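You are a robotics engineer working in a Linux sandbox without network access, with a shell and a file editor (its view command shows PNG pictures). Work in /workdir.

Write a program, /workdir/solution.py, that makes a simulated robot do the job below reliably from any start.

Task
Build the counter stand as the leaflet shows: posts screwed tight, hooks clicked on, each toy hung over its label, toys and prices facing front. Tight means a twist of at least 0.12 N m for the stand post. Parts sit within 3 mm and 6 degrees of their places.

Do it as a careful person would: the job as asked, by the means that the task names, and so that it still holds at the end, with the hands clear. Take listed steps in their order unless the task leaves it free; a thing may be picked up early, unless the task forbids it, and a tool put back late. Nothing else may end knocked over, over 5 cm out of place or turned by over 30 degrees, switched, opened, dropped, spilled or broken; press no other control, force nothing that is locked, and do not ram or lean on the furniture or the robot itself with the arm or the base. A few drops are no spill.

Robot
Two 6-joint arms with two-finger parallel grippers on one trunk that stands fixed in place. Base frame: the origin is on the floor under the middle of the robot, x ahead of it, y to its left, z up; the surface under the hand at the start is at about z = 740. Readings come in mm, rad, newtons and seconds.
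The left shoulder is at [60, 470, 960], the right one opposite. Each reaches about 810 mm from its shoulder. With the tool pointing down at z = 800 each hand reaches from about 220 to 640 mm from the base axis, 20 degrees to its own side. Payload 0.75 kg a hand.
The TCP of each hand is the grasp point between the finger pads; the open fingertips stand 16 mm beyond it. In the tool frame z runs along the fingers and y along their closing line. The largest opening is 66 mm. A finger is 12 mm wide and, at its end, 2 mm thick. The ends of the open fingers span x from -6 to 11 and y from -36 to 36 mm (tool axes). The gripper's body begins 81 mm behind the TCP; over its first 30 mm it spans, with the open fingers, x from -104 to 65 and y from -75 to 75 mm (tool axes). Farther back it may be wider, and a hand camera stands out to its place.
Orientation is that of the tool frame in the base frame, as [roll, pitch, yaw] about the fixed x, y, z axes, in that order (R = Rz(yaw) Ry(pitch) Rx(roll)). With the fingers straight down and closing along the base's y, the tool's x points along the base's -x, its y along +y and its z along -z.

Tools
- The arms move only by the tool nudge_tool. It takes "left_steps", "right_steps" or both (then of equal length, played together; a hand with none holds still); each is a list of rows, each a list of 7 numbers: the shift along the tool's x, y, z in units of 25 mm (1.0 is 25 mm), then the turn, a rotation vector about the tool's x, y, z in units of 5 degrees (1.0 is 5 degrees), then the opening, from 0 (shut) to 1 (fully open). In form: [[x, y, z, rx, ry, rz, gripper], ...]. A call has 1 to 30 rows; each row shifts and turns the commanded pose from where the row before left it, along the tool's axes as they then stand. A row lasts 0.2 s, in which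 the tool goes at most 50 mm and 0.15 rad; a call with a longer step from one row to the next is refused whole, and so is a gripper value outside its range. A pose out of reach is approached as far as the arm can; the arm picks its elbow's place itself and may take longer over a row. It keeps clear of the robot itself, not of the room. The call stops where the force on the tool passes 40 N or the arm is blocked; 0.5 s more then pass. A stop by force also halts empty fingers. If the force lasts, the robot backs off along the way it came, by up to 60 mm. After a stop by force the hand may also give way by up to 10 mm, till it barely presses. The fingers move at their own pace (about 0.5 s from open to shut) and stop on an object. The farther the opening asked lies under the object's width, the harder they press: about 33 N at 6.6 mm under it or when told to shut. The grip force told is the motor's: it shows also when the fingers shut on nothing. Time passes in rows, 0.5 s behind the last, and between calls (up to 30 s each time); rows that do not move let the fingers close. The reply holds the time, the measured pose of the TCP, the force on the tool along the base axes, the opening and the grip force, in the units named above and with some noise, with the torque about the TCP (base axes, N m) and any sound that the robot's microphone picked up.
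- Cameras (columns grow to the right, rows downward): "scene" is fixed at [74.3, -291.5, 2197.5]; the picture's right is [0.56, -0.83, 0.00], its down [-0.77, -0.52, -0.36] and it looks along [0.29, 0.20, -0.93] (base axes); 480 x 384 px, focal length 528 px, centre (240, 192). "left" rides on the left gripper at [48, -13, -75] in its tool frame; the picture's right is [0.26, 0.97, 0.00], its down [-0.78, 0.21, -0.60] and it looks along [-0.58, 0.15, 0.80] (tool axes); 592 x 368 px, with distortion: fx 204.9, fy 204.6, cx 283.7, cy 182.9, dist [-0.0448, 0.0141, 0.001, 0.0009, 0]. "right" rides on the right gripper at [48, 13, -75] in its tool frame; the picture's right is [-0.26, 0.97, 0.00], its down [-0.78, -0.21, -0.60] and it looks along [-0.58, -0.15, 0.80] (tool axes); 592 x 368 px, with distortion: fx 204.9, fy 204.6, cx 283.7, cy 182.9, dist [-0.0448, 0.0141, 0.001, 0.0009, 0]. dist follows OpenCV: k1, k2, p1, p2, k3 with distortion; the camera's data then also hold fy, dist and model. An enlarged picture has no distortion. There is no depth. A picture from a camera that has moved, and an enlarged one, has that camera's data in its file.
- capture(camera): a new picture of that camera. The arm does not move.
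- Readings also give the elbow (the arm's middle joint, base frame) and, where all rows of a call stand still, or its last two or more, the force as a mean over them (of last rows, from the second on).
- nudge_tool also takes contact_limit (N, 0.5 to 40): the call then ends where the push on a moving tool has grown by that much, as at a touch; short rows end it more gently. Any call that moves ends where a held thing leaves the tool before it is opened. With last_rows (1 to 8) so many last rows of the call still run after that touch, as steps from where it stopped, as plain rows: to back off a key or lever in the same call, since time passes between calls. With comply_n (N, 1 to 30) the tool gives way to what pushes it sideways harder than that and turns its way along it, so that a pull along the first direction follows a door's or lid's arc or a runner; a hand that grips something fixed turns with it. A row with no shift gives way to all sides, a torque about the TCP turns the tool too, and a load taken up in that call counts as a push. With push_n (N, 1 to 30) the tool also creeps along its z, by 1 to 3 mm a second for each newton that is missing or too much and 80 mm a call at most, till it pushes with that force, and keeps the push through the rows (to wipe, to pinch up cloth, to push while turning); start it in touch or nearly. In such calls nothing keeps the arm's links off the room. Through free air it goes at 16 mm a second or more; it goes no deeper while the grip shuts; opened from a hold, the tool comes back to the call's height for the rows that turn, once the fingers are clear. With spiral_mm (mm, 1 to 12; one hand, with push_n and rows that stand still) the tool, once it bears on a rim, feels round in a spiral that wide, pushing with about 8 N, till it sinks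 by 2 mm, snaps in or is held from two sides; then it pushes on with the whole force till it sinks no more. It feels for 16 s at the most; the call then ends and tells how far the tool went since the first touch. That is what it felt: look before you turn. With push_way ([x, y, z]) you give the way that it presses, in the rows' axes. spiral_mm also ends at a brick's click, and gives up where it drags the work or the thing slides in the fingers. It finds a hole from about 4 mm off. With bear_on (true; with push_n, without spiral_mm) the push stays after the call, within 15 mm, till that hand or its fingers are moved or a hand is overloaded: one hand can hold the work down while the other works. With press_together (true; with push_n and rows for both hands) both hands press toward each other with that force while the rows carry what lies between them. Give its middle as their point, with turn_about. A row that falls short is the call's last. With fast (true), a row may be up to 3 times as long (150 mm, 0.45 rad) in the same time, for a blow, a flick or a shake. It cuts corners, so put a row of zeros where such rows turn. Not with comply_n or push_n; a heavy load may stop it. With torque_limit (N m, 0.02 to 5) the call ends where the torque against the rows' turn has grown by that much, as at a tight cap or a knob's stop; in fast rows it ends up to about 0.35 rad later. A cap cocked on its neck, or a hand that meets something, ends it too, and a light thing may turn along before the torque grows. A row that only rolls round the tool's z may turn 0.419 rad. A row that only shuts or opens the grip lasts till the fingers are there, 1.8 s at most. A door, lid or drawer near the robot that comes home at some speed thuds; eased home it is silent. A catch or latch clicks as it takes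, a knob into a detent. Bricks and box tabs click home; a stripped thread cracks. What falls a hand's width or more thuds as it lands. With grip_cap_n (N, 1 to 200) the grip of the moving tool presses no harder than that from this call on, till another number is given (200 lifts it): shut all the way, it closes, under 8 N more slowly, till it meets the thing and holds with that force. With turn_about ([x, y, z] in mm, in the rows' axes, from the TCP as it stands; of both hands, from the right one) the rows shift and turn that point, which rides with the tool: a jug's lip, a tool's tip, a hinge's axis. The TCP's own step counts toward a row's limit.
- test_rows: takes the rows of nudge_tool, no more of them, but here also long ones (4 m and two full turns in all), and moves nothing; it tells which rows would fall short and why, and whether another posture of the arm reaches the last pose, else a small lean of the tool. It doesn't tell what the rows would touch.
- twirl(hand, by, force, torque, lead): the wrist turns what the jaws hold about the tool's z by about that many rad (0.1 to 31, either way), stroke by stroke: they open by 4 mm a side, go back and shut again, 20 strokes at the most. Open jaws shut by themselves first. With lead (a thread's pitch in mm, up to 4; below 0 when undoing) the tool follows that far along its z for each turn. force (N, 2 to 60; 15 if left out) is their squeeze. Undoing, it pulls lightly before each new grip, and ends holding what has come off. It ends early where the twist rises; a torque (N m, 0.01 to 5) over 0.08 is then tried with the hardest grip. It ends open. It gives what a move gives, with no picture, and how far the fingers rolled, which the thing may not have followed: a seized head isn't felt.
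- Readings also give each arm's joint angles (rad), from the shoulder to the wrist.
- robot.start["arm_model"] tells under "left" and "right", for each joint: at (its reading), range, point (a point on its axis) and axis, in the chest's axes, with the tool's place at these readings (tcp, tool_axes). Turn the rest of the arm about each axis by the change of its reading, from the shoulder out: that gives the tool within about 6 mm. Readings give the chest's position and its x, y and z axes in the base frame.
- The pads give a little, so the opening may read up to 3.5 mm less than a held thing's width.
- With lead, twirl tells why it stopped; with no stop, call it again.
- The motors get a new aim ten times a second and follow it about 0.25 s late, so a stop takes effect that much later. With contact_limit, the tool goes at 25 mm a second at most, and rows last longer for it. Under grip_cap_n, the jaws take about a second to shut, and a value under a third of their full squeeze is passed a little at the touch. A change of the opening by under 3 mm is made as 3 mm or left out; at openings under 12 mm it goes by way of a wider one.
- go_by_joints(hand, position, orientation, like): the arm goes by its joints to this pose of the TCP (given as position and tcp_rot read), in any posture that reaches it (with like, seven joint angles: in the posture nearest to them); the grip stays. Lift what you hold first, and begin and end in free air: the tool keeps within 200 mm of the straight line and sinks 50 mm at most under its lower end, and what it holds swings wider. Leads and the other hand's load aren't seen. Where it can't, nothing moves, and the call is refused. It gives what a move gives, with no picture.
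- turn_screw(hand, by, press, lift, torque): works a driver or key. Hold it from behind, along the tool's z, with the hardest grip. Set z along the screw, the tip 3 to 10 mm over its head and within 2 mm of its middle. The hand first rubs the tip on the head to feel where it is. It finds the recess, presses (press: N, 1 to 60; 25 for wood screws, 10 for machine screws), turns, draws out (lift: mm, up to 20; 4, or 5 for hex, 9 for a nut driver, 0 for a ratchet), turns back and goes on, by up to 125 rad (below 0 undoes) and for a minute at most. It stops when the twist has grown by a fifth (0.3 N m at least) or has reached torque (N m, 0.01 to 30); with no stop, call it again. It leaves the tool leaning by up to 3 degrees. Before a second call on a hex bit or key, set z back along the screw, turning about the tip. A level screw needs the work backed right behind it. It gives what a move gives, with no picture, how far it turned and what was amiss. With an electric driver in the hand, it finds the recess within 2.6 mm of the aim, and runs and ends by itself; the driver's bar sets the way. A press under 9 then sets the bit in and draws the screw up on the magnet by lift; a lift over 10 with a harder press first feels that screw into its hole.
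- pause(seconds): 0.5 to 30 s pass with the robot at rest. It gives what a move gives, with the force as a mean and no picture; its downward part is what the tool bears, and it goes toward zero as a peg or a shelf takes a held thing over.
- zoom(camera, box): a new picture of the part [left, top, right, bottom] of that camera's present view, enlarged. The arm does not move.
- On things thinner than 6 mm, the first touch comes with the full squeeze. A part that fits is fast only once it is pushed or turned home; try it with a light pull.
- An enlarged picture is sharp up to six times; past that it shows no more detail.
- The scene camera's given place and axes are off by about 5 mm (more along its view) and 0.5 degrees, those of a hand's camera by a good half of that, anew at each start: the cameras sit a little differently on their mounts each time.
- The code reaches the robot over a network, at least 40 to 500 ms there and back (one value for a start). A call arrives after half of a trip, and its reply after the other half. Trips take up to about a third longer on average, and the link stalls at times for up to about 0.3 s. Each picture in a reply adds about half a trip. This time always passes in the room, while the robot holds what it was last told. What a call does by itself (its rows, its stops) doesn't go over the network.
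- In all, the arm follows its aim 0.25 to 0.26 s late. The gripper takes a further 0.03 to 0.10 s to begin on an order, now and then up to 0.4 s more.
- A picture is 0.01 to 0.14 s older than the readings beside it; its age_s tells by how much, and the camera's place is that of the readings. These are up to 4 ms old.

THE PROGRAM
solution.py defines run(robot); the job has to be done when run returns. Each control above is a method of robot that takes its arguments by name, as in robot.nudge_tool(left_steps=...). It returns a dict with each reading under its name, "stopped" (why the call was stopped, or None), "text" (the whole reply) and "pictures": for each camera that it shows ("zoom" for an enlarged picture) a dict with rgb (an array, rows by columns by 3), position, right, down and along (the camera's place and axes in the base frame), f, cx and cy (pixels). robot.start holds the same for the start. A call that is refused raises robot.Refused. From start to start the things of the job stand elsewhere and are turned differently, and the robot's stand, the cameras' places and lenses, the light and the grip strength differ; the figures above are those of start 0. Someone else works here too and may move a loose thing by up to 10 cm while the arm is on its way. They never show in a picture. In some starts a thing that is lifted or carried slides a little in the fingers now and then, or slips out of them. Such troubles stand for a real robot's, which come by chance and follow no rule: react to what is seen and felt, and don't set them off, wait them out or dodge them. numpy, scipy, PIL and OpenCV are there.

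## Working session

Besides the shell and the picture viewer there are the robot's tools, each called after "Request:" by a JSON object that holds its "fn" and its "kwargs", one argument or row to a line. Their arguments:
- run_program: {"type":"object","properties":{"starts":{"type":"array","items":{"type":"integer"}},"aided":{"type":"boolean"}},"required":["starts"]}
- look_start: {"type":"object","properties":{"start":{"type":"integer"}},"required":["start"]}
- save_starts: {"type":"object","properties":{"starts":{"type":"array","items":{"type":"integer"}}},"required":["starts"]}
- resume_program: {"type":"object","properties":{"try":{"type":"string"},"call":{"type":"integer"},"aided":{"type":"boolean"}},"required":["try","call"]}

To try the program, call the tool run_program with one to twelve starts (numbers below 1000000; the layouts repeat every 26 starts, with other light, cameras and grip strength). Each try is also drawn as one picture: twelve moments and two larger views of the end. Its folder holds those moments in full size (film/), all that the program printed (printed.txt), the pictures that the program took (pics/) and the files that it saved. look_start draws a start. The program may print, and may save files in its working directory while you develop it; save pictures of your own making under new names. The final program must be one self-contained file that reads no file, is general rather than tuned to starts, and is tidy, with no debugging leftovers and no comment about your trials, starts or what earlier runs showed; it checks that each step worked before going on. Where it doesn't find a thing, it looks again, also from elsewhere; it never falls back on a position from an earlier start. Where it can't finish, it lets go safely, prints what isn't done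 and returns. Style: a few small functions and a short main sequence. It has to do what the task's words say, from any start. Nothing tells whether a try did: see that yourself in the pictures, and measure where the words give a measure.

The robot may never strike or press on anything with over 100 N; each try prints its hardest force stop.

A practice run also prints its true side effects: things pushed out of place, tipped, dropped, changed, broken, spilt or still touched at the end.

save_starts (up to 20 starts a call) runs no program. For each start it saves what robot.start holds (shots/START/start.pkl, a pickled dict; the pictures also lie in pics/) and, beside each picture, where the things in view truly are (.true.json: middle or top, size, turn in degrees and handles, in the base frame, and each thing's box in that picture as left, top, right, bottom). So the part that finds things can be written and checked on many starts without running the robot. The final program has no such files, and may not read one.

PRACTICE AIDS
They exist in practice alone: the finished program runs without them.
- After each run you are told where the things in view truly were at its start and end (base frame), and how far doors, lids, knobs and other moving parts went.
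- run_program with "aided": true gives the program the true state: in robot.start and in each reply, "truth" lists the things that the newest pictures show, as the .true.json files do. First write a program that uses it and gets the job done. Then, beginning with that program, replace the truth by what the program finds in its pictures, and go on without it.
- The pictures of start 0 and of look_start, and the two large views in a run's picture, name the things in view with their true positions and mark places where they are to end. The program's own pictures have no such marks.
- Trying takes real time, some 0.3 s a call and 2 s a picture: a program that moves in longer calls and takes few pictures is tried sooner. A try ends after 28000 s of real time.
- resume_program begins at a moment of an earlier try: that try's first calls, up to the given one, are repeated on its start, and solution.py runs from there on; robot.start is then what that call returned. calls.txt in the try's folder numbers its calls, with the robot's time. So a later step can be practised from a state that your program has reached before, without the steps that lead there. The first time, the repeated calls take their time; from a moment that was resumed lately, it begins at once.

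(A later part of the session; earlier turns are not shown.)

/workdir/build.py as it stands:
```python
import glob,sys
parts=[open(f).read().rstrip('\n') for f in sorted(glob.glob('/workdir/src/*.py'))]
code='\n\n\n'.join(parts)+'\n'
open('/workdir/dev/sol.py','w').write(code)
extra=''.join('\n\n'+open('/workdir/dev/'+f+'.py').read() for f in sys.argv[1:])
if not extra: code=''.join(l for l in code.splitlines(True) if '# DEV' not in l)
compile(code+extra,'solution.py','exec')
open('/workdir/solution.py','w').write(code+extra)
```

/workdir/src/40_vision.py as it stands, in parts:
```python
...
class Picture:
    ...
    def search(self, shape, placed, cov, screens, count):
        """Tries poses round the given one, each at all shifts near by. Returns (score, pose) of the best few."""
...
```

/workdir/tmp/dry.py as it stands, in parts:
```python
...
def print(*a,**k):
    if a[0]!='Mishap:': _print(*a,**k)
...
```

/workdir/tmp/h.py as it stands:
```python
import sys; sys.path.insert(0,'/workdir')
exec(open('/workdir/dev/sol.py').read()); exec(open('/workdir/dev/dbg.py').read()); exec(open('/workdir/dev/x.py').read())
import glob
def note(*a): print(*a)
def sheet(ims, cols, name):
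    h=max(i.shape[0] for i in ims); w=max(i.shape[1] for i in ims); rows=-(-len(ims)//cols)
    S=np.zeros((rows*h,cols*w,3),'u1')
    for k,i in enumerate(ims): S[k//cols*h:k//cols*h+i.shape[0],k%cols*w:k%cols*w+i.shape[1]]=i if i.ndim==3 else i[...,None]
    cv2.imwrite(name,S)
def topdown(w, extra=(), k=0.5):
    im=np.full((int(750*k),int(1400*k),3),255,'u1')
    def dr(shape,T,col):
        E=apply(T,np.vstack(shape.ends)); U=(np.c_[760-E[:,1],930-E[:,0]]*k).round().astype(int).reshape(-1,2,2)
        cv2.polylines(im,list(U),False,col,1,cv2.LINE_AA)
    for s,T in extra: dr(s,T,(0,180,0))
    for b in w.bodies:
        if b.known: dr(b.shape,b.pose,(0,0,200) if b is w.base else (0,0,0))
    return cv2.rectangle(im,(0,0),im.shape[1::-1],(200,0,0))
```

```bash
cd /workdir && cat src/65* src/20*; cat tmp/pu.py; cat dev/q.py
```

```text
# -------------------------------------------------------------------------------------------- searching the table

WORKPLACE = (200, -580), (830, 700)
CONVINCING = {PRICE: 0.55, BAR: 0.55} | dict.fromkeys(RACKS, 0.36)  # How much of the outline has to show.


def tiles(low, high, side):
    """The middles of tiles, at most so wide, that cover a stretch of the table."""
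    return box(*(np.linspace(a, b, 1 + 2 * int(np.ceil((b - a) / side)))[1::2] for a, b in zip(low, high)), [TABLE])


class PlanView(Picture):
    """A stretch of the table as a camera would see it looking straight down, stitched at 1 mm a pixel.

    A view `on_base` serves to find what lies on the base, where colours are of no help.
    """

    def __init__(self, world, camera, low, high, on_base=False):
        self.pose, self.stretch, self.on_base = facing(camera.pose[:3, 3], -Z, -X), (low, high), on_base
        low, high = np.subtract(low, (50, 130)), np.add(high, 130)
        size = (high - low)[::-1].astype(int)
        on_table = np.array([[0, -1, high[0]], [-1, 0, high[1]], [0, 0, TABLE], [0, 0, 1]])
        total = np.zeros((*size[::-1], 4), "f4")
        for spot in filter(camera.covers, tiles(low, high, 320)):
            picture = world.snap(camera, spot, 230)
            weight = np.outer(*(np.hanning(count) for count in picture.size[::-1]))[..., None] ** 2
            lens = np.r_[np.c_[np.eye(2) * picture.focal, picture.centre], [Z]]
            total += cv2.warpPerspective(np.dstack([picture.rgb * weight, weight]).astype("f4"),
                                         lens @ inv(camera.pose)[:3] @ on_table, size,
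                                         flags=cv2.WARP_INVERSE_MAP | cv2.INTER_LINEAR)
        x, y, z = np.r_[high, TABLE] - self.pose[:3, 3]
        super().__init__({"rgb": (total[..., :3] / (total[..., 3:] + 1e-20)).astype("u1"), "f": -z, "cx": y + 0.5,
                          "cy": x + 0.5})
        self.taken = self.covered(world.screens(camera, *world.bodies)) | (total[..., 3] == 0)
        outline = high - self.find_table()[:, 0, ::-1]
        self.brinks = [(BRINK, facing((-a * c, -b * c, 0), Z, (a, b, 0))) for a, b, c in ConvexHull(outline).equations]
        for thing in world.things(on_base and world.base):
            self.explain(*thing)

    def find_table(self):
        """Takes the commonest colour for the table's. Returns the table's outline, beyond which nothing counts."""
        colour = np.log(cv2.GaussianBlur(self.rgb.astype("f4"), (0, 0), 0.8) + 8)
        shade = colour.mean(2)
        chroma = colour - shade[..., None]
        sample = RANDOM.choice(chroma[~self.taken], 1000)
        alike = norm(sample[:, None] - sample, axis=2) < 0.05
        self.tint = 1.41 * norm(chroma - sample[alike[alike.sum(1).argmax()]].mean(0), axis=2)
        table = (self.tint < 0.09) & ~self.taken
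        table = cv2.erode((table & (shade > np.median(shade[table]) - 0.45)).astype("u1"), np.ones((7, 7)))
        outline = cv2.convexHull(cv2.findNonZero(table))
        self.taken |= cv2.fillConvexPoly(table, outline, 1) == 0
        return outline

    def covered(self, screens):
        """Which pixels the screens (shape, pose in the room) take up."""
        pixels = np.dstack(np.meshgrid(*((np.arange(n // 4) + 0.5) * n / (n // 4) - 0.5 for n in self.size)))
        points = apply(self.pose, np.insert(np.vstack(pixels) - self.centre, 2, self.focal, 1))
        mask = hidden(points, self.pose[:3, 3], screens, 4).reshape(pixels.shape[:2])
        return cv2.resize(mask.astype("f4"), self.size) > 0.4

    def likeness(self, shape):
        return (0.5 + np.minimum(self.tint - shape.tint[0], shape.tint[1] - self.tint) / 0.08).clip(0, 1)

    def explain(self, shape, placed):
        """Marks the pixels of a known thing, but not pale things that lie on a rack."""
        covered = self.covered([(shape, placed)])
        inner = cv2.erode(covered.astype("u1"), np.ones((17, 17))) * (shape in RACKS)
        self.taken |= covered & (self.tint > np.where(inner, WARM[0], PALE[0]))

    def evidence(self, shape, scale):
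        """The edge maps, followed by a map of what may be the shape and one of what may be something else."""
        inside = 255 * self.likeness(shape)
        layers = np.dstack([inside, 255 - inside, 0 * inside]).astype("u1")
        if self.on_base:
            layers[:] = 205, 205, 0
        layers[self.taken] = 110, 230, 255
        layers = cv2.resize(layers, None, fx=1 / scale, fy=1 / scale, interpolation=cv2.INTER_AREA)
        inside, outside, _ = cv2.split(cv2.dilate(layers, np.ones((3, 3))))
        return np.r_[np.where(layers[..., 2] > 200, self.edges(scale) // 2 + 60, self.edges(scale)), [inside, outside]]

    def rate(self, windows, scale, shape, placed):
        """(score, pose) by the edges on a shape's outline and the colours on both sides of it."""
        eye = inv(placed)[:3, 3]
        points, ways = shape.outline(eye, 130 if scale > 1 else 250)
        beside = points + unit(np.cross(ways, points - eye)) * np.resize([-6, 1.4, 6, -1.4], (len(points), 1))
        on = shape.hides(2 * beside - eye, eye, 0)
        score, placed = self.slide(windows, scale, placed, (points, self.directions(placed, points, ways)),
                                   (beside[on], -2), (beside[~on], -1))
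        return score * min(0.45 + 2 * on.mean(), 1), placed

    def proposals(self, shape):
        """(score, pose in the view) of the shape in each way that it can rest, at its best place in each tile."""
        scale, results = int(np.clip(shape.radius / 40, 2, 6)), []
        maps = self.evidence(shape, scale)
        for rest in pose(12 * self.on_base * Z) @ shape.rests:
            corners = apply(rest, np.vstack(shape.ends))
            side = np.clip(7 * scale * (self.focal / corners[:, 2].max() - 1), 50, 220)
            circle = 2 * np.pi / (len(shape.turns) if rest[2, 2] > 0.99 else 1)
            yaws = np.arange(0, circle, 2.5 * scale / norm(corners[:, :2], axis=1).max())
            windows = windows_on(maps, int(side / 2 / scale) + 2)
            results += [self.rate(windows, scale, shape, placed) for placed in
                        np.vstack(inv(self.pose) @ pose(tiles(*self.stretch, side), yaws[:, None, None] * Z) @ rest)]
        return sorted(results, key=lambda result: -result[0])

    def candidates(self, body, things, least):
        """Yields, for one place after another, the poses in which a body like this one may lie there."""
        shape, eye, back = body.shape, self.pose[:3, 3], inv(self.pose)
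        left = [(1, back @ placed @ slot) for rack, placed in things for slot in STOWED.get((rack, shape), ())]
        left += self.proposals(shape)
        screens = [(CARD, back @ pose(6 * Z) @ placed) for thing, placed in things if thing is CARD]
        for _ in range(20):
            if not left or left[0][0] < least:
                return
            places = self.project(apply(np.array([placed for _, placed in left]), shape.middle))
            near, best, poses = norm(places - places[0], axis=1) < shape.radius / 2.5, left[0][0], []
            for score, placed in itertools.compress(left, near):
                if score > 0.8 * best and len(poses) < 6 and all(shape.mismatch(placed, kept) > 0.4 for kept in poses):
                    poses.append(placed)
            stowed = best == 1
            left = left[1:] if stowed else list(itertools.compress(left, ~near))
            for _ in range(0 if stowed else 2):
                poses = [self.fit(shape, placed, body.doubt(self.pose @ placed, eye), screens).pose for placed in poses]
            windows = windows_on(self.evidence(shape, 1), 5 if stowed else 1)
            scores = [self.rate(windows, 1, shape, placed)[0] for placed in poses]
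            note('CAND', body.name, round(best, 2), np.round(scores, 2), apply(self.pose @ poses[0], shape.middle).round())  # DEV
            poses = [self.pose @ poses[k] for k in np.argsort(scores)[::-1]]
            outline = apply(poses[0], shape.outline(apply(inv(poses[0]), eye), 100)[0])
            if max(scores) > (0.25 if stowed else least) and hidden(outline, eye, things, 2).mean() < 0.75:
                yield poses


def confirm(world, body, poses, eye):
    """Looks closely, from two sides, whether a body lies in one of these poses."""
    shape, centre = body.shape, apply(poses[0], body.shape.middle)
    arm = world.free_arm(centre)
    arm.other.park()
    body.looks, placed, shares = Body.looks, poses[0], []
    homeward, across = unit((arm.shoulder[:3, 3] - centre) * [1, 1, 0]), -arm.sign * Y
    while np.count_nonzero(shares) < 2:
        normal = placed[:3, np.argmin(shape.high - shape.low)]
        across = -across if abs(normal[2]) > 0.8 else -np.sign(normal @ across) * unit(normal * [1, 1, 0])
        spots = (centre + apply(placed, box(*zip(shape.low, shape.high)))) / 2
        world.view(arm, spots, 0.4 * homeward + 1.4 * across + 2 * Z + normal[2] * normal, 150 + shape.radius)
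        picture = world.snap(arm.camera, centre, shape.radius + 30)
        if not shares:
            world.choose(arm.camera, picture, body, [(None, guess, body.doubt(guess, eye)) for guess in poses])
            placed = body.pose
        shares.append(world.measure(arm.camera, picture, body, CONVINCING.get(shape, 0.5)))
        if shares.count(0) > len(shares) / 2:
            return False
    printed = body.looks.max() > {CARD: 0, PRICE: 0.55 if sum(shares) < 1.65 else 0}.get(shape, -1)
    twin = any(other.known and other.shape is shape and norm(other.middle - body.middle) < 8 for other in world.bodies)
    return printed and not twin and body.raise_onto_table() < 11


def clear_view(world):
    """Takes the arms out of the scene camera's view of the table."""
    for arm in world.arms:
        arm.park()
    for arm in world.arms:
        with contextlib.suppress(NoWay):
            arm.duck(world.scene.pose[:3, 3], tiles(*WORKPLACE, 50))


def plan_views(world, near):
    """Yields views of the table: the scene camera's, and then those of the hands, beginning near a place."""
    clear_view(world)
    view = PlanView(world, world.scene, *WORKPLACE)
    world.brinks = view.brinks
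    yield view
    if world.base.known and world.wanted <= set(world.parts):
        corners = apply(world.base.pose, np.vstack(BASE.ends))[:, :2]
        yield PlanView(world, world.scene, corners.min(0), corners.max(0), on_base=True)
    for spot in sorted(tiles(*WORKPLACE, 330), key=lambda spot: norm(spot - near)):
        arm = world.free_arm(spot)
        arm.other.park()
        with contextlib.suppress(NoWay):
            world.view(arm, spot, (-0.3, 0, 1), 430)
            yield PlanView(world, arm.camera, spot[:2] - 190, spot[:2] + 190)


def spot_in(world, view, bodies, least):
    """Looks in a plan view for some bodies of the same shape."""
    for poses in view.candidates(bodies[0], world.things(), least):
        body, eye = bodies[0], view.pose[:3, 3]
        with contextlib.suppress(NoWay):
            body.known = confirm(world, body, poses, eye)
            # A card that this one covers in part may have been misread.
            for card in world.cards_touching(body) if body.known else ():
                confirm(world, card, [card.pose], eye)
        note('CONFIRM', body.name, body.known, body.middle)  # DEV
        if body.known:
            view.explain(body.shape, bodies.pop(0).pose)
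        if not bodies:
            return


def find(world, bodies):
    """Searches the table for the bodies. Till they are found, the hands keep higher than they may stand."""
    for body in bodies:
        body.known = False
    world.wanted.update(bodies)
    try:
        for view in plan_views(world, bodies[0].middle):
            keep_plan(world, view)  # DEV
            for least, shape in itertools.product((0.53, 0.34), dict.fromkeys(body.shape for body in bodies)):
                if missing := [body for body in bodies if body.shape is shape and not body.known]:
                    spot_in(world, view, missing, least - 0.15 if shape in (LEAFLET, BAR, *RACKS) else least)
            if all(body.known for body in bodies):
                return True
        return False
    finally:
        world.wanted -= set(bodies)


def locate(world, body):
    """Makes sure where a body is that may have moved."""
    body.loosen(scatter((3, 3, 0), (0, 0, 1)), pose(body.middle))
    if not (body.known and world.glimpse(body) or find(world, [body])):
        raise Mishap(f"the {body.name} is nowhere to be seen")


def calibrate(world, distance, ways):
    """Lets each hand look at the base from these directions, and at its own fingertips."""
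    base, spots = world.base, box(both(100), both(40), [30])
    for arm in world.arms:
        arm.other.park()
        for way in ways:
            with contextlib.suppress(NoWay):
                world.view(arm, apply(base.pose, spots), np.multiply(way, [1, arm.sign, 1]), distance)
                world.look(arm.camera, base.middle, 70 + 0.4 * distance, base)
        world.measure(arm.camera, world.snap(arm.camera, arm.tool.pose[:3, 3], 45), arm.tips, 0.4)
    clear_view(world)
    world.look(world.scene, base.middle, 220, base)
# --------------------------------------------------------------------------------------------------------- shapes

PALE, WARM, ANY = (0.09, 0.58), (0.55, 9), (0.15, 9)


class Shape:
    """Convex solids with printed outlines (`marks`) on them. `clear` solids are in the way but don't show.

    `downs` are those of its directions that may point down while it rests on the table, and `tint` is the range
    in which its colour differs from the table's. In so many `turns` about its z it looks the same, and shifted
    along its x by one of the `repeats` it looks much the same.
    """

    def __init__(self, solids, marks=(), clear=(), downs=(-Z,), tint=PALE, turns=1, repeats=()):
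        hulls = [ConvexHull(corners) for corners in [*solids, *clear]]
        edges = [(hull.points[np.delete(corners, k)], hull.equations[[face, other], :3], number < len(solids))
                 for number, hull in enumerate(hulls) for face, corners in enumerate(hull.simplices)
                 for k, other in enumerate(hull.neighbors[face])
                 if other > face and hull.equations[face, :3] @ hull.equations[other, :3] < 0.9995]
        edges += [(corners[[k - 1, k]], [normal, normal / 2], True)
                  for corners, normal in marks for k in range(len(corners))]
        self.ends, self.normals, self.shows = (np.array(column) for column in zip(*edges))
        self.sharp = (self.normals[:, 0] * self.normals[:, 1]).sum(1) < 0.8
        planes = [np.unique(hull.equations.round(4), axis=0) for hull in hulls]
        self.planes, self.opaque = np.vstack(planes), len(solids)
        self.first = np.cumsum([0] + [len(some) for some in planes[:-1]])
        self.low, self.high = self.ends.min((0, 1)), self.ends.max((0, 1))
        self.middle, self.radius = (self.low + self.high) / 2, norm(self.high - self.low) / 2
        self.turns = pose(turn=np.arange(turns)[:, None] * 2 * np.pi / turns * Z)
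        self.repeats = [pose(shift * X) for shift in repeats]
        self.tint, self.rests = tint, inv(facing(self.middle, -np.array(downs), [0.001, 1, 0.001]))
        self.rests[:, 2, 3] -= apply(self.rests, np.vstack(self.ends))[..., 2].min(1)

    def distance(self, points):
        """Lower bound of each point's distance from the shape, negative inside."""
        return np.maximum.reduceat(self.planes[:, :3] @ points.T + self.planes[:, 3:], self.first).min(0)

    def hides(self, points, eye, grown):
        """Which points the shape, grown by so many mm, hides from the eye."""
        slope = (eye - points) @ self.planes[:, :3].T + 1e-9
        cut = (grown - points @ self.planes[:, :3].T - self.planes[:, 3]) / slope
        enters = np.maximum.reduceat(np.where(slope < 0, cut, 0), self.first, 1).clip(0)
        leaves = np.minimum.reduceat(np.where(slope > 0, cut, 1), self.first, 1).clip(None, 1)
        return (enters < leaves)[:, :self.opaque].any(1)

    def outline(self, eye, count):
        """Points spread evenly over the edges that the eye sees, and the edges' directions there."""
        faces = np.einsum("ijk,ik->ij", self.normals, eye - self.ends[:, 0]) > 0
        start, end = self.ends[self.shows & faces.any(1) & (self.sharp | ~faces.all(1))].swapaxes(0, 1)
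        length = norm(unit(start - eye) - unit(end - eye), axis=1) + 1e-9
        total = np.cumsum(length)
        along = (np.arange(count) + 0.5) / count * total[-1]
        edge = np.searchsorted(total, along)
        points = start[edge] + (end - start)[edge] * ((total[edge] - along) / length[edge])[:, None]
        seen = ~self.hides(points, eye, -0.12)
        return points[seen], unit(end - start)[edge[seen]]

    def mismatch(self, one, other):
        """The angle between two poses, leaving out turns that make no difference."""
        return norm(turn_of(inv(one @ self.turns) @ other), axis=1).min()

    def balls(self, step):
        """Small balls (x, y, z, radius) that stand for the shape when it is carried past other things."""
        edges = [np.linspace(start, end, 2 + int(2 * norm(end - start) / step)) for start, end in self.ends]
        grid = box(*(np.linspace(low, high, 3 + 2 * int((high - low) / step / 5))
                     for low, high in zip(self.low, self.high)))
        points = np.vstack([*edges, grid[self.distance(grid) < 0]])
        kept = np.unique((points / step).round(), axis=0, return_index=True)[1]
        return np.c_[points[kept], np.full(len(kept), step / 3)]


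def box(xs, ys, zs):
    return np.array(list(itertools.product(xs, ys, zs)), float)


def both(value):
    return -value, value


def lathe(profile, x=0.0, y=0.0, sides=20):
    angles = np.arange(sides) * 2 * np.pi / sides
    return np.array([(x + r * np.cos(angle), y + r * np.sin(angle), z) for r, z in profile for angle in angles])


def prism(outline, axis, *levels):
    return np.vstack([np.insert(np.array(outline, float), axis, level, 1) for level in levels])


def rod(start, end, radius):
    way = np.subtract(end, start)
    return apply(facing(start, way, X), lathe([(radius, 0), (radius, norm(way))], sides=12))


def oblong(us, vs, radius=0.0):
    """Outline of a rectangle, with rounded corners if a radius is given."""
    centres = box(np.subtract(us, both(radius)), np.subtract(vs, both(radius)), [0])[[3, 1, 0, 2], :2]
    return [centre + radius * np.array([np.cos(angle), np.sin(angle)]) for k, centre in enumerate(centres)
            for angle in (k + np.linspace(0, 1, 4 if radius else 1)) * np.pi / 2]


SLOTS = (-127.5, -42.5, 42.5, 127.5)
STUDS = both(172.0)
BASE = Shape([box(both(192), both(68), (0, 12)), *(lathe([(4, 11), (4, 24), (3, 25)], x, 42) for x in STUDS)],
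             [(prism(oblong((x - 33, x + 33), (-60, -24)), 2, 12), Z) for x in SLOTS], tint=ANY, repeats=both(85))
POST = Shape([lathe([(14, 0), (14, 15.5), (10, 19)]), lathe([(10, 19), (10, 142)]),
              lathe([(6, 142), (6, 211), (3, 220)])], downs=[-Z, (1, 0, 0.03)], turns=18)
BAR = Shape([box(both(180), (-13.5, -10), (0, 22)), *(lathe([(10, 0), (10, 50)], x) for x in STUDS),
             *(prism([(x + s * 13.5, 22), (x + s * 16, 25), (x + s * 18, 25), (x + s * 19, 22)], 1, -13.5, -10)
               for x in SLOTS for s in both(1))],
            [*((lathe([(6.3, z)], x), way) for x in STUDS for z, way in ((0, -Z), (50, Z))),
             *((prism(oblong((x - 10.5, x + 10.5), (2, 18)), 1, -13.5), -Y) for x in SLOTS)], downs=[-Z, Y, -Y])
HEADER = Shape([box(both(162), both(2), (0, 60)), *(lathe([(10, 0), (10, 29), (7, 32)], x) for x in STUDS)],
               downs=[-Z, (0, 1, 0.1)], tint=WARM, turns=2)
HOOK = Shape([prism([(-5.3, 3), (-2.3, 3), (-2.3, -17), (-4.7, -20), (-5.3, -20)], 0, -12, 12),
              prism([(5.3, 3), (2.3, 3), (2.3, -12), (4.7, -15), (5.3, -15)], 0, -12, 12),
              box(both(12), both(5.3), (0, 3)),
              rod((0, -5.3, -15.7), (0, -67.3, -15.7), 1.5), rod((0, -67.3, -15.7), (0, -76.3, -10.7), 1.5),
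              rod((0, -4.3, -0.8), (0, -14.3, 11.8), 1.5), rod((0, -14.3, 11.8), (0, -80, 11.8), 1.5),
              prism([(-8, 9), (8, 9), (8, 24), (6, 28), (-6, 28), (-8, 24)], 1, -82.7, -80)],
             downs=[(0, -0.04, -1), (-1, -0.05, 0), (1, -0.05, 0), (0, 0.22, 1), Y])
CARD = Shape([prism(oblong(both(36), both(56), 5), 1, -0.8, 0.8)],
             [(prism(oblong(both(13), (38, 47), 3.4), 1, 0.8 * side), side * Y) for side in both(1)],
             [prism(oblong(both(23), (-42, 16), 9), 1, -21.2, -0.8)], [-Y, Y, -Z, (1.7, -1, 0), (-1.7, -1, 0)], ANY)
PRICE = Shape([box(both(26), both(5.5), (0, 26))], downs=[-Z, Y])
POST_RACK = Shape([box(both(65), both(30), (0, 14)), *(lathe([(4, 13), (4, 26)], x) for x in both(38))],
                  tint=WARM, turns=2)
HOOK_RACK = Shape([box(both(92), both(37), (0, 8)), box(both(92), (20.3, 23.8), (7, 41.5))], tint=WARM)
CARD_RACK = Shape([box(both(86), both(49), (0, 10)),
                   *(box(both(86), (y + 1.3 * side, y + 7 * side), (9, 20)) for y in both(32) for side in both(1))],
                  tint=WARM, turns=2)
RACKS = CARD_RACK, HOOK_RACK, POST_RACK
STOWED = {(POST_RACK, POST): pose(box(both(38), [0], [14])),
          (HOOK_RACK, HOOK): pose(box((-69, -23, 23, 69), [22], [41.5]), 3 * DEG * X)}
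EASEL = pose(2 * Z, -31 * DEG * X)
LEAFLET = Shape([prism([(0, 2), (200, 2), (155, 260)], 0, -211, 211)],
                [(apply(EASEL, prism(oblong((x, x + 80.8), zs), 1, 0)), -EASEL[:3, 1])
                 for x in (-202, -40.4, 121.2) for zs in ((7, 138), (138, 269))], tint=ANY)

FINGER_SECTIONS = [(15, (-1, 8.5), (-0.5, 1.4)), (-28, (-16, 18), (3, 19.3)), (-47, (-33, 25), (3.6, 23)),
                   (-80, (-25, 17), (4, 23))]
FINGERS = [Shape([np.vstack([box(xs, side * np.array(ys), [z]) for z, xs, ys in pair])
                  for pair in itertools.pairwise(FINGER_SECTIONS)]) for side in both(1)]
FINGERTIPS = Shape([np.vstack([box(xs, side * (33 + np.array(ys)), [z]) for z, xs, ys in FINGER_SECTIONS[:2]])
                    for side in both(1)])
KNUCKLES = Shape([box((-33, 25), (36 * side, 56 * side), (-80, -28)) for side in both(1)])
PALM = Shape([box((-32, 22), both(75), (-105, -78)), box((20, 65), both(27), (-115, -71)),
              box((-104, -30), both(25), (-135, -92)), box((-40, 22), both(27), (-215, -100))])
FOREARM = Shape([box(both(25), both(32), (-320, 15))])
UPPER_ARM = Shape([box(both(25), both(35), (-20, 320)), box((0, 85), both(35), (275, 325))])
TRUNK = [Shape([box((-500, 183), both(620), (760, 836))]), Shape([box((-245, -165), both(45), (830, 1700))]),
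         *(Shape([box((-60, 140), (y - 85, y + 85), (830, 990))]) for y in both(470))]
UNEXPLORED = Shape([], clear=[box((180, 1000), both(900), (600, TABLE))])
BRINK = Shape([], clear=[box(both(2000), (-30, 2000), (600, 1000))])
TABLE_TOP = Shape([box((-500, 1500), both(1500), (600, TABLE))])
WALLS = [Shape([box((915, 1500), both(1500), (600, 1800))]), Shape([box((100, 1500), (-1500, -630), (600, 1800))])]
FURNITURE = [(shape, np.eye(4)) for shape in (TABLE_TOP, *TRUNK, *WALLS)]
exec(open('/workdir/tmp/h.py').read())
w=restore(None,'/workdir/runs/052_start142/state_1044.pkl')
part=min((p for p in w.parts if p.kind is CARDS),key=lambda p:norm(p.middle-(242,515,754)))
print(part.pose.round(2),[ (b.name,b.pose[:3,3].round(),round(turn_of(b.pose)[2]/DEG)) for b in w.bodies if b.shape is CARD_RACK], w.cards_touching(part), is_buried(w,part))
print([clearance(moved(part.pose,CARDS.balls),[(CARD,p.pose)]) for p in w.loose_parts if p.kind is CARDS and p is not part])
costs,tools=pick_costs(w,part,w.obstacles()); costs=costs+costs_to_go(w,part)[:,None,None]
arm=w.arms[0]
for k in np.argsort(costs,axis=None)[:5]:
    side,skew,turn,grip=np.unravel_index(k,costs.shape); T=tools[skew,turn,grip]; P=T@inv(CARDS.grips[turn,grip])
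    print(side,round(CARDS.skews[skew]/DEG),grip,costs.flat[k].round(1),'cam',(T@pose(-18*Z)@arm.camera.local)[:3,3].round())
    shifts = pose(np.linspace(0.2, 1, 9)[:, None, None] * (75 * compass(24) + 10 * Z))
    for nm,Q in (('believed',P),('lay',part.pose)):
        gaps = clearance(moved(shifts @ Q, part.kind.balls), w.things(part), 10)
        c = arm.effort(shifts @ T, w.obstacles(part), 5) - gaps.sum(0)
        print('  ',nm,c.argmin()*15,c.round().tolist())
T=tools[np.unravel_index(costs.argmin(),costs.shape)[1:]]; arm.joints=arm.solve(pose(40*Z)@T); arm.width=1
for l,b in zip(arm.links,bends(arm.joints)): l.joint=b
part.put(arm.tool,inv(CARDS.grips[0,8]),scatter(1,1)); arm.held=part
o=arm.other; o.joints=o.solve(facing((40, -250, 1120), -Z, -X))
rack=[(b.shape,b.pose) for b in w.bodies if b.shape is CARD_RACK]
for _ in range(3):
    path=arm.route(arm.solve(part.way(25)[0]@inv(part.local))); print(path.round(2))
    J=np.vstack([np.linspace(a,b,12) for a,b in itertools.pairwise(path)])[:14]
    print(arm.poses(J)[6][:,:3,3].round().tolist()); print(clearance(moved(arm.poses(J)[6],hand_balls(1)),rack,200.).round(), clearance(moved(arm.poses(J)[6],arm.load()),rack,200.).round())
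# quick start for aided tests: calibrate, then take the bodies from a saved survey
import re, glob
START=int(re.search(r'start(\d+)', os.getcwd())[1]) if 'start' in os.getcwd() else 0
LAYOUT, VARIANT = START % 26, START // 26 % 10
def quick(robot):
    old=undump(sorted(glob.glob('/workdir/tmp/seen/%d.pkl'%LAYOUT)+glob.glob('/workdir/tmp/seen/%d[a-z].pkl'%LAYOUT))[-1], robot)[0]
    w=World(robot); DBG.world=w; lay_out(w); w.wanted.update(w.bodies)
    for arm in w.arms:
        with contextlib.suppress(NoWay): arm.glide(pose(max(1100 - arm.tool.pose[2, 3], 20) * Z) @ arm.tool.pose, free=False)
    locate(w, w.base)
    calibrate(w, 430, [(-0.3, 0.4, 1), (-0.7, 0.1, 1), (-0.3, 0.8, 1)])
    w.wanted=set()
    for b,o in zip(w.bodies[1:],old.bodies[1:]):
        b.known,b.looks=o.known,o.looks
        b.put(None, w.base.pose@inv(old.base.pose)@o.pose, scatter(2,0.7))
    calibrate(w, 240, [(-1, 0.2, 1), (-0.6, 1, 0.6), (-1, 0.5, 0.4)])
    return w
def truth(w, tag, pat='card'):
    w.call('capture', camera='scene'); out=[]
    for t in DBG.truth if isinstance(DBG.truth,list) else DBG.truth['scene']:
        if re.search(pat,t['name']): out.append('%s %s %s'%(t['name'][:2], np.round(t.get('centre', t.get('middle',0))).astype(int).tolist(), [t.get(k) for k in ('yaw','tilt')]))
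    note('TRUTH', tag, *out)
```

```bash
cd /workdir && grep -h "SITS toy" runs/05[25]_*/*.txt runs/05[25]_*/*.log 2>/dev/null | head -5; ls runs/055_start146 | head -20; cat dev/dbg.py | sed -n 1,200p | grep -n "def misfit" -A8; head -c 1200 runs/057_start163/calls.txt; cat runs/057_start163/printed.txt
```

```text
[835 1932s c127] SITS toy card ([[-0.5, -0.2, 0.4]], [2.2, -1.7, 0.2])
[884 2015s c132] SITS toy card ([[0.1, 0.5, 0.5]], [2.1, 0.8, 0.8])
[934 2111s c136] SITS toy card ([[-0.7, -0.2, 0.1]], [0.7, 0.1, -0.2])
[1007 2244s c143] SITS toy card ([[-0.6, -0.8, 0.5]], [0.3, -0.0, 0.5])
[1223 2661s c163] SITS toy card ([[0.8, -1.2, -0.8]], [0.6, 0.2, 1.4])
calls.txt
film
film.png
fits
log.txt
pics
plan21.jpg
plan21.pkl
plan57.jpg
plan57.pkl
plan800.jpg
plan800.pkl
printed.txt
solution.py
state_1020.pkl
state_1105.pkl
state_1164.pkl
state_1216.pkl
state_1261.pkl
state_1310.pkl
1 2.9 s nudge_tool
2 6.1 s nudge_tool
3 7.2 s go_by_joints
4 12.0 s nudge_tool
5 13.0 s go_by_joints
6 17.8 s nudge_tool
7 18.1 s zoom
8 18.6 s zoom
9 19.1 s zoom
10 19.6 s zoom
11 20.1 s zoom
12 20.5 s zoom
13 21.0 s zoom
14 21.5 s zoom
15 22.0 s zoom
16 22.4 s zoom
17 22.9 s zoom
18 23.4 s zoom
19 23.9 s zoom
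20 24.3 s zoom
21 24.8 s zoom
22 32.5 s nudge_tool
23 32.8 s zoom
24 38.4 s nudge_tool
25 38.7 s zoom
26 42.4 s nudge_tool
27 42.7 s zoom
28 47.4 s nudge_tool
29 47.7 s zoom
30 53.6 s nudge_tool
31 53.9 s zoom
32 54.4 s zoom
33 58.6 s nudge_tool
34 64.7 s nudge_tool
35 65.0 s zoom
36 68.8 s nudge_tool
37 69.0 s zoom
38 73.2 s nudge_tool
39 73.5 s zoom
40 74.0 s zoom
41 78.6 s nudge_tool
42 78.9 s zoom
43 79.5 s zoom
44 80.0 s zoom
45 80.4 s zoom
46 80.9 s zoom
47 81.4 s zoom
48 81.8 s zoom
49 82.3 s zoom
50 82.8 s zoom
51 83.2 s zoom
52 83.7 s zoom
53 84.2 s zoom
54 84.7 s zoom
55 85.1 s zoom
56 85.6 s zoom
57 86.0 s zoom
58 95.7 s nudge_tool
59 100.7 s nudge_tool
60 101.0 s zoom
61 105.4 s nudge_tool
62 105.7 s zoom
63 113.4 s nudge_tool
64 117.4 s nudge_tool
65 123.8 s nudge_tool
66 124.1 s zoom
67 129.0 s nudge_tool
68 129.3 s zoom
69 142.2 s nudge_tool
70 146.5 s nudge_tMishap: the hook does not click on
Mishap: the hook does not click on
Mishap: the toy card is not where it was
The stand is built.
```

```bash
cd /workdir && cat > tmp/st.py <<'E'
import re,glob,numpy as np
for kind in ('toy card','price holder','hook','header','bar'):
    T=[]
    for f in glob.glob('runs/05[25]_*/log.txt'):
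        for l in open(f):
            m=re.search(r'SITS %s (\(.*\))'%kind,l)
            if m:
                o,t=eval(m[1]); T.append((np.linalg.norm(t),t,f[5:17]))
    T.sort(reverse=True)
    print(kind,len(T),np.percentile([t[0] for t in T],[50,75,90,95]).round(1)); print([(round(a,1),b,c) for a,b,c in T[:12]])
E
python tmp/st.py; grep -h -A1 -B6 "does not click" runs/05[25]_*/log.txt | cut -c1-150 | head -60; grep -h PUSH runs/05[25]_*/log.txt | awk '{print $5, $NF}' | sort | uniq -c
```

```text
toy card 180 [1.6 2.1 2.8 3.1]
[(np.float64(6.6), [2.2, 0.8, 6.2], '055_start151'), (np.float64(5.9), [1.1, 4.4, 3.8], '052_start139'), (np.float64(5.9), [1.5, 4.3, 3.7], '052_start139'), (np.float64(5.6), [1.7, 4.4, 3.1], '052_start139'), (np.float64(5.0), [1.3, 4.4, 2.1], '052_start139'), (np.float64(3.8), [0.8, 3.6, 0.8], '055_start155'), (np.float64(3.5), [0.7, 3.3, 0.8], '055_start155'), (np.float64(3.4), [0.5, -2.0, -2.7], '052_start142'), (np.float64(3.4), [0.3, 3.3, 0.5], '055_start155'), (np.float64(3.1), [0.5, 3.0, 0.7], '052_start139'), (np.float64(3.1), [0.1, -2.1, -2.3], '052_start142'), (np.float64(3.1), [1.3, -2.8, 0.2], '055_start155')]
price holder 180 [1.  1.4 4.6 5.6]
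[(np.float64(6.5), [-4.5, 2.1, 4.2], '052_start145'), (np.float64(6.4), [-4.8, 1.7, 3.9], '052_start138'), (np.float64(6.3), [-6.2, 0.9, 0.5], '052_start143'), (np.float64(6.1), [-6.0, 1.0, 0.5], '052_start143'), (np.float64(5.9), [-5.9, -0.5, -0.3], '055_start146'), (np.float64(5.8), [-5.8, -0.6, -0.4], '052_start138'), (np.float64(5.8), [-5.6, 0.7, 1.4], '052_start138'), (np.float64(5.7), [-5.6, 1.0, 0.6], '052_start143'), (np.float64(5.7), [-5.6, -0.1, -1.1], '052_start139'), (np.float64(5.6), [-5.6, 0.4, -0.3], '052_start138'), (np.float64(5.6), [-5.6, -0.1, 0.2], '055_start150'), (np.float64(5.5), [-5.5, 0.6, -0.2], '052_start145')]
hook 95 [2.  2.5 3.1 3.5]
[(np.float64(17.9), [12.8, -10.3, 7.0], '055_start154'), (np.float64(17.3), [12.5, -9.7, 7.1], '055_start154'), (np.float64(4.2), [0.6, 4.2, 0.1], '055_start149'), (np.float64(3.7), [1.4, -3.4, 0.5], '052_start142'), (np.float64(3.5), [2.0, -2.9, 0.3], '055_start154'), (np.float64(3.5), [1.6, -3.1, 0.2], '052_start134'), (np.float64(3.5), [2.2, -2.7, 0.2], '055_start157'), (np.float64(3.3), [1.4, -3.0, 0.5], '052_start142'), (np.float64(3.2), [1.4, -2.8, 0.5], '055_start148'), (np.float64(3.1), [1.1, -2.9, -0.3], '052_start144'), (np.float64(3.1), [1.3, 2.8, -0.2], '052_start140'), (np.float64(3.0), [0.2, -2.9, -0.6], '052_start139')]
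header 22 [0.3 0.4 0.5 0.5]
[(np.float64(0.7), [0.5, 0.2, 0.4], '052_start142'), (np.float64(0.5), [0.5, 0.2, 0.0], '055_start148'), (np.float64(0.5), [0.4, 0.2, 0.1], '055_start154'), (np.float64(0.4), [0.4, -0.0, 0.2], '052_start134'), (np.float64(0.4), [0.3, 0.3, 0.1], '052_start141'), (np.float64(0.4), [0.4, -0.1, -0.1], '052_start137'), (np.float64(0.4), [0.2, 0.3, -0.2], '055_start153'), (np.float64(0.4), [-0.2, 0.3, -0.0], '052_start139'), (np.float64(0.3), [0.3, -0.1, -0.1], '055_start156'), (np.float64(0.3), [0.3, 0.0, 0.1], '055_start151'), (np.float64(0.3), [0.0, 0.3, -0.1], '055_start150'), (np.float64(0.3), [0.0, 0.1, 0.3], '055_start155')]
bar 32 [0.5 0.8 0.9 1.3]
[(np.float64(1.5), [-0.6, 0.5, -1.3], '055_start147'), (np.float64(1.5), [-0.8, 0.4, -1.2], '055_start147'), (np.float64(1.2), [-0.5, 0.1, -1.1], '055_start147'), (np.float64(0.9), [-0.1, 0.2, -0.9], '055_start151'), (np.float64(0.8), [-0.8, 0.2, 0.2], '055_start155'), (np.float64(0.8), [-0.8, 0.1, -0.2], '055_start151'), (np.float64(0.8), [-0.4, 0.2, -0.7], '055_start147'), (np.float64(0.8), [-0.4, 0.2, -0.7], '052_start136'), (np.float64(0.7), [-0.7, 0.0, -0.2], '052_start136'), (np.float64(0.7), [-0.3, 0.1, -0.6], '055_start157'), (np.float64(0.6), [-0.5, 0.1, -0.4], '052_start140'), (np.float64(0.6), [-0.6, 0.2, 0.1], '052_start145')]
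[787 1736s c102]     move l 2 1.8s tcp [524.2  94.9 937.2] miss [-1.   1.1 -2.2] dq [-0.1  0.1  5.6  2.   0.5 -1.8] F [ 0.2  0.4 -1. ] w 0.0
[788 1738s c102]     move l 2 1.8s tcp [525.   93.8 939.3] miss [-0.2 -0.  -0.2] dq [-0.6 -0.8  2.   1.1 -1.8 -2.5] F [ 0.2 -0.7 -0.6] w 0.0
[789 1740s c102]     move l 2 1.9s tcp [525.4  93.4 936.4] miss [ 0.2 -0.4  5. ] dq [ 0.4 -7.5 -1.9 -2.5  1.6  1. ] F [-0.6  0.8  3.1] w 0.0
[790 1743s c102]     move l 8 2.6s tcp [523.5  95.7 938. ] miss [-1.7  1.9  6.6] dq [ -0.4 -14.1   1.8   4.2  13.5  -4. ] F [-3.7  3.7 -0.1] w 0.0
[790 1743s c102] PUSH 27 [-3.7  3.7 -0.1] False
[791 1745s c102]     move l 5 2.3s tcp [525.6  93.4 974. ] miss [ 0.5 -0.4  0.7] dq [-1.3  1.1 -3.6  4.3  0.4 -6. ] F [ 2.4 -1.5  0.4] w 0.0
[791 1745s c102] MISHAP the hook does not click on [0.0, 16.8]
[794 1755s c102]     move l 2 8.8s tcp [  38.1  247.1 1122.5] miss [-2.5 -2.6  2.6] dq [ -3.3   5.9 -13.1  -7.3  -0.6   0.8] F [-0.4  0.8 -2.1] w 12.9
--
[702 1648s c90]     move l 2 2.6s tcp [593.8 101.5 935.9] miss [-0.2  1.3 -1.3] dq [ 0.1 -0.2  3.2  5.7  2.  -1. ] F [-1.4  0.5 -0.8] w 0.0
[703 1650s c90]     move l 2 1.9s tcp [594.  100.  938.2] miss [-0.  -0.2  1. ] dq [ 0.5 -0.7 -2.  -3.6  2.   6.6] F [-0.5  0.2 -1. ] w 0.0
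[704 1652s c90]     move l 2 2.1s tcp [594.9 100.4 935.5] miss [0.8 0.2 6.3] dq [ 0.4 -7.3 -4.7  2.6  3.9  2.4] F [-0.3  0.6  0.6] w 0.0
[705 1655s c90]     move l 8 2.9s tcp [593.5 102.3 935.3] miss [-0.6  2.1  6.1] dq [  1.6 -15.8  10.9   2.5  -1.4   1.1] F [-5.6  5.5 -0.8] w 0.0
[705 1655s c90] PUSH 27 [-5.6  5.5 -0.8] False
[706 1658s c90]     move l 5 2.5s tcp [594.2 101.4 970.1] miss [ 0.2  1.1 -1.1] dq [ 1.2  1.6 -1.1  0.6  4.1  1.2] F [-2.6  2.  -1.8] w 0.0
[706 1658s c90] MISHAP the hook does not click on [0.0, 66.0]
[709 1668s c90]     move l 2 8.8s tcp [  43.8  252.2 1118.4] miss [ 3.8  2.7 -1.4] dq [ 9.3 -9.8 12.2  8.  -1.7  3.7] F [ 1.   1.5 -1.6] w 12.9
     10 17 False
     83 17 True
      2 22 False
      8 22 True
      2 27 False
```

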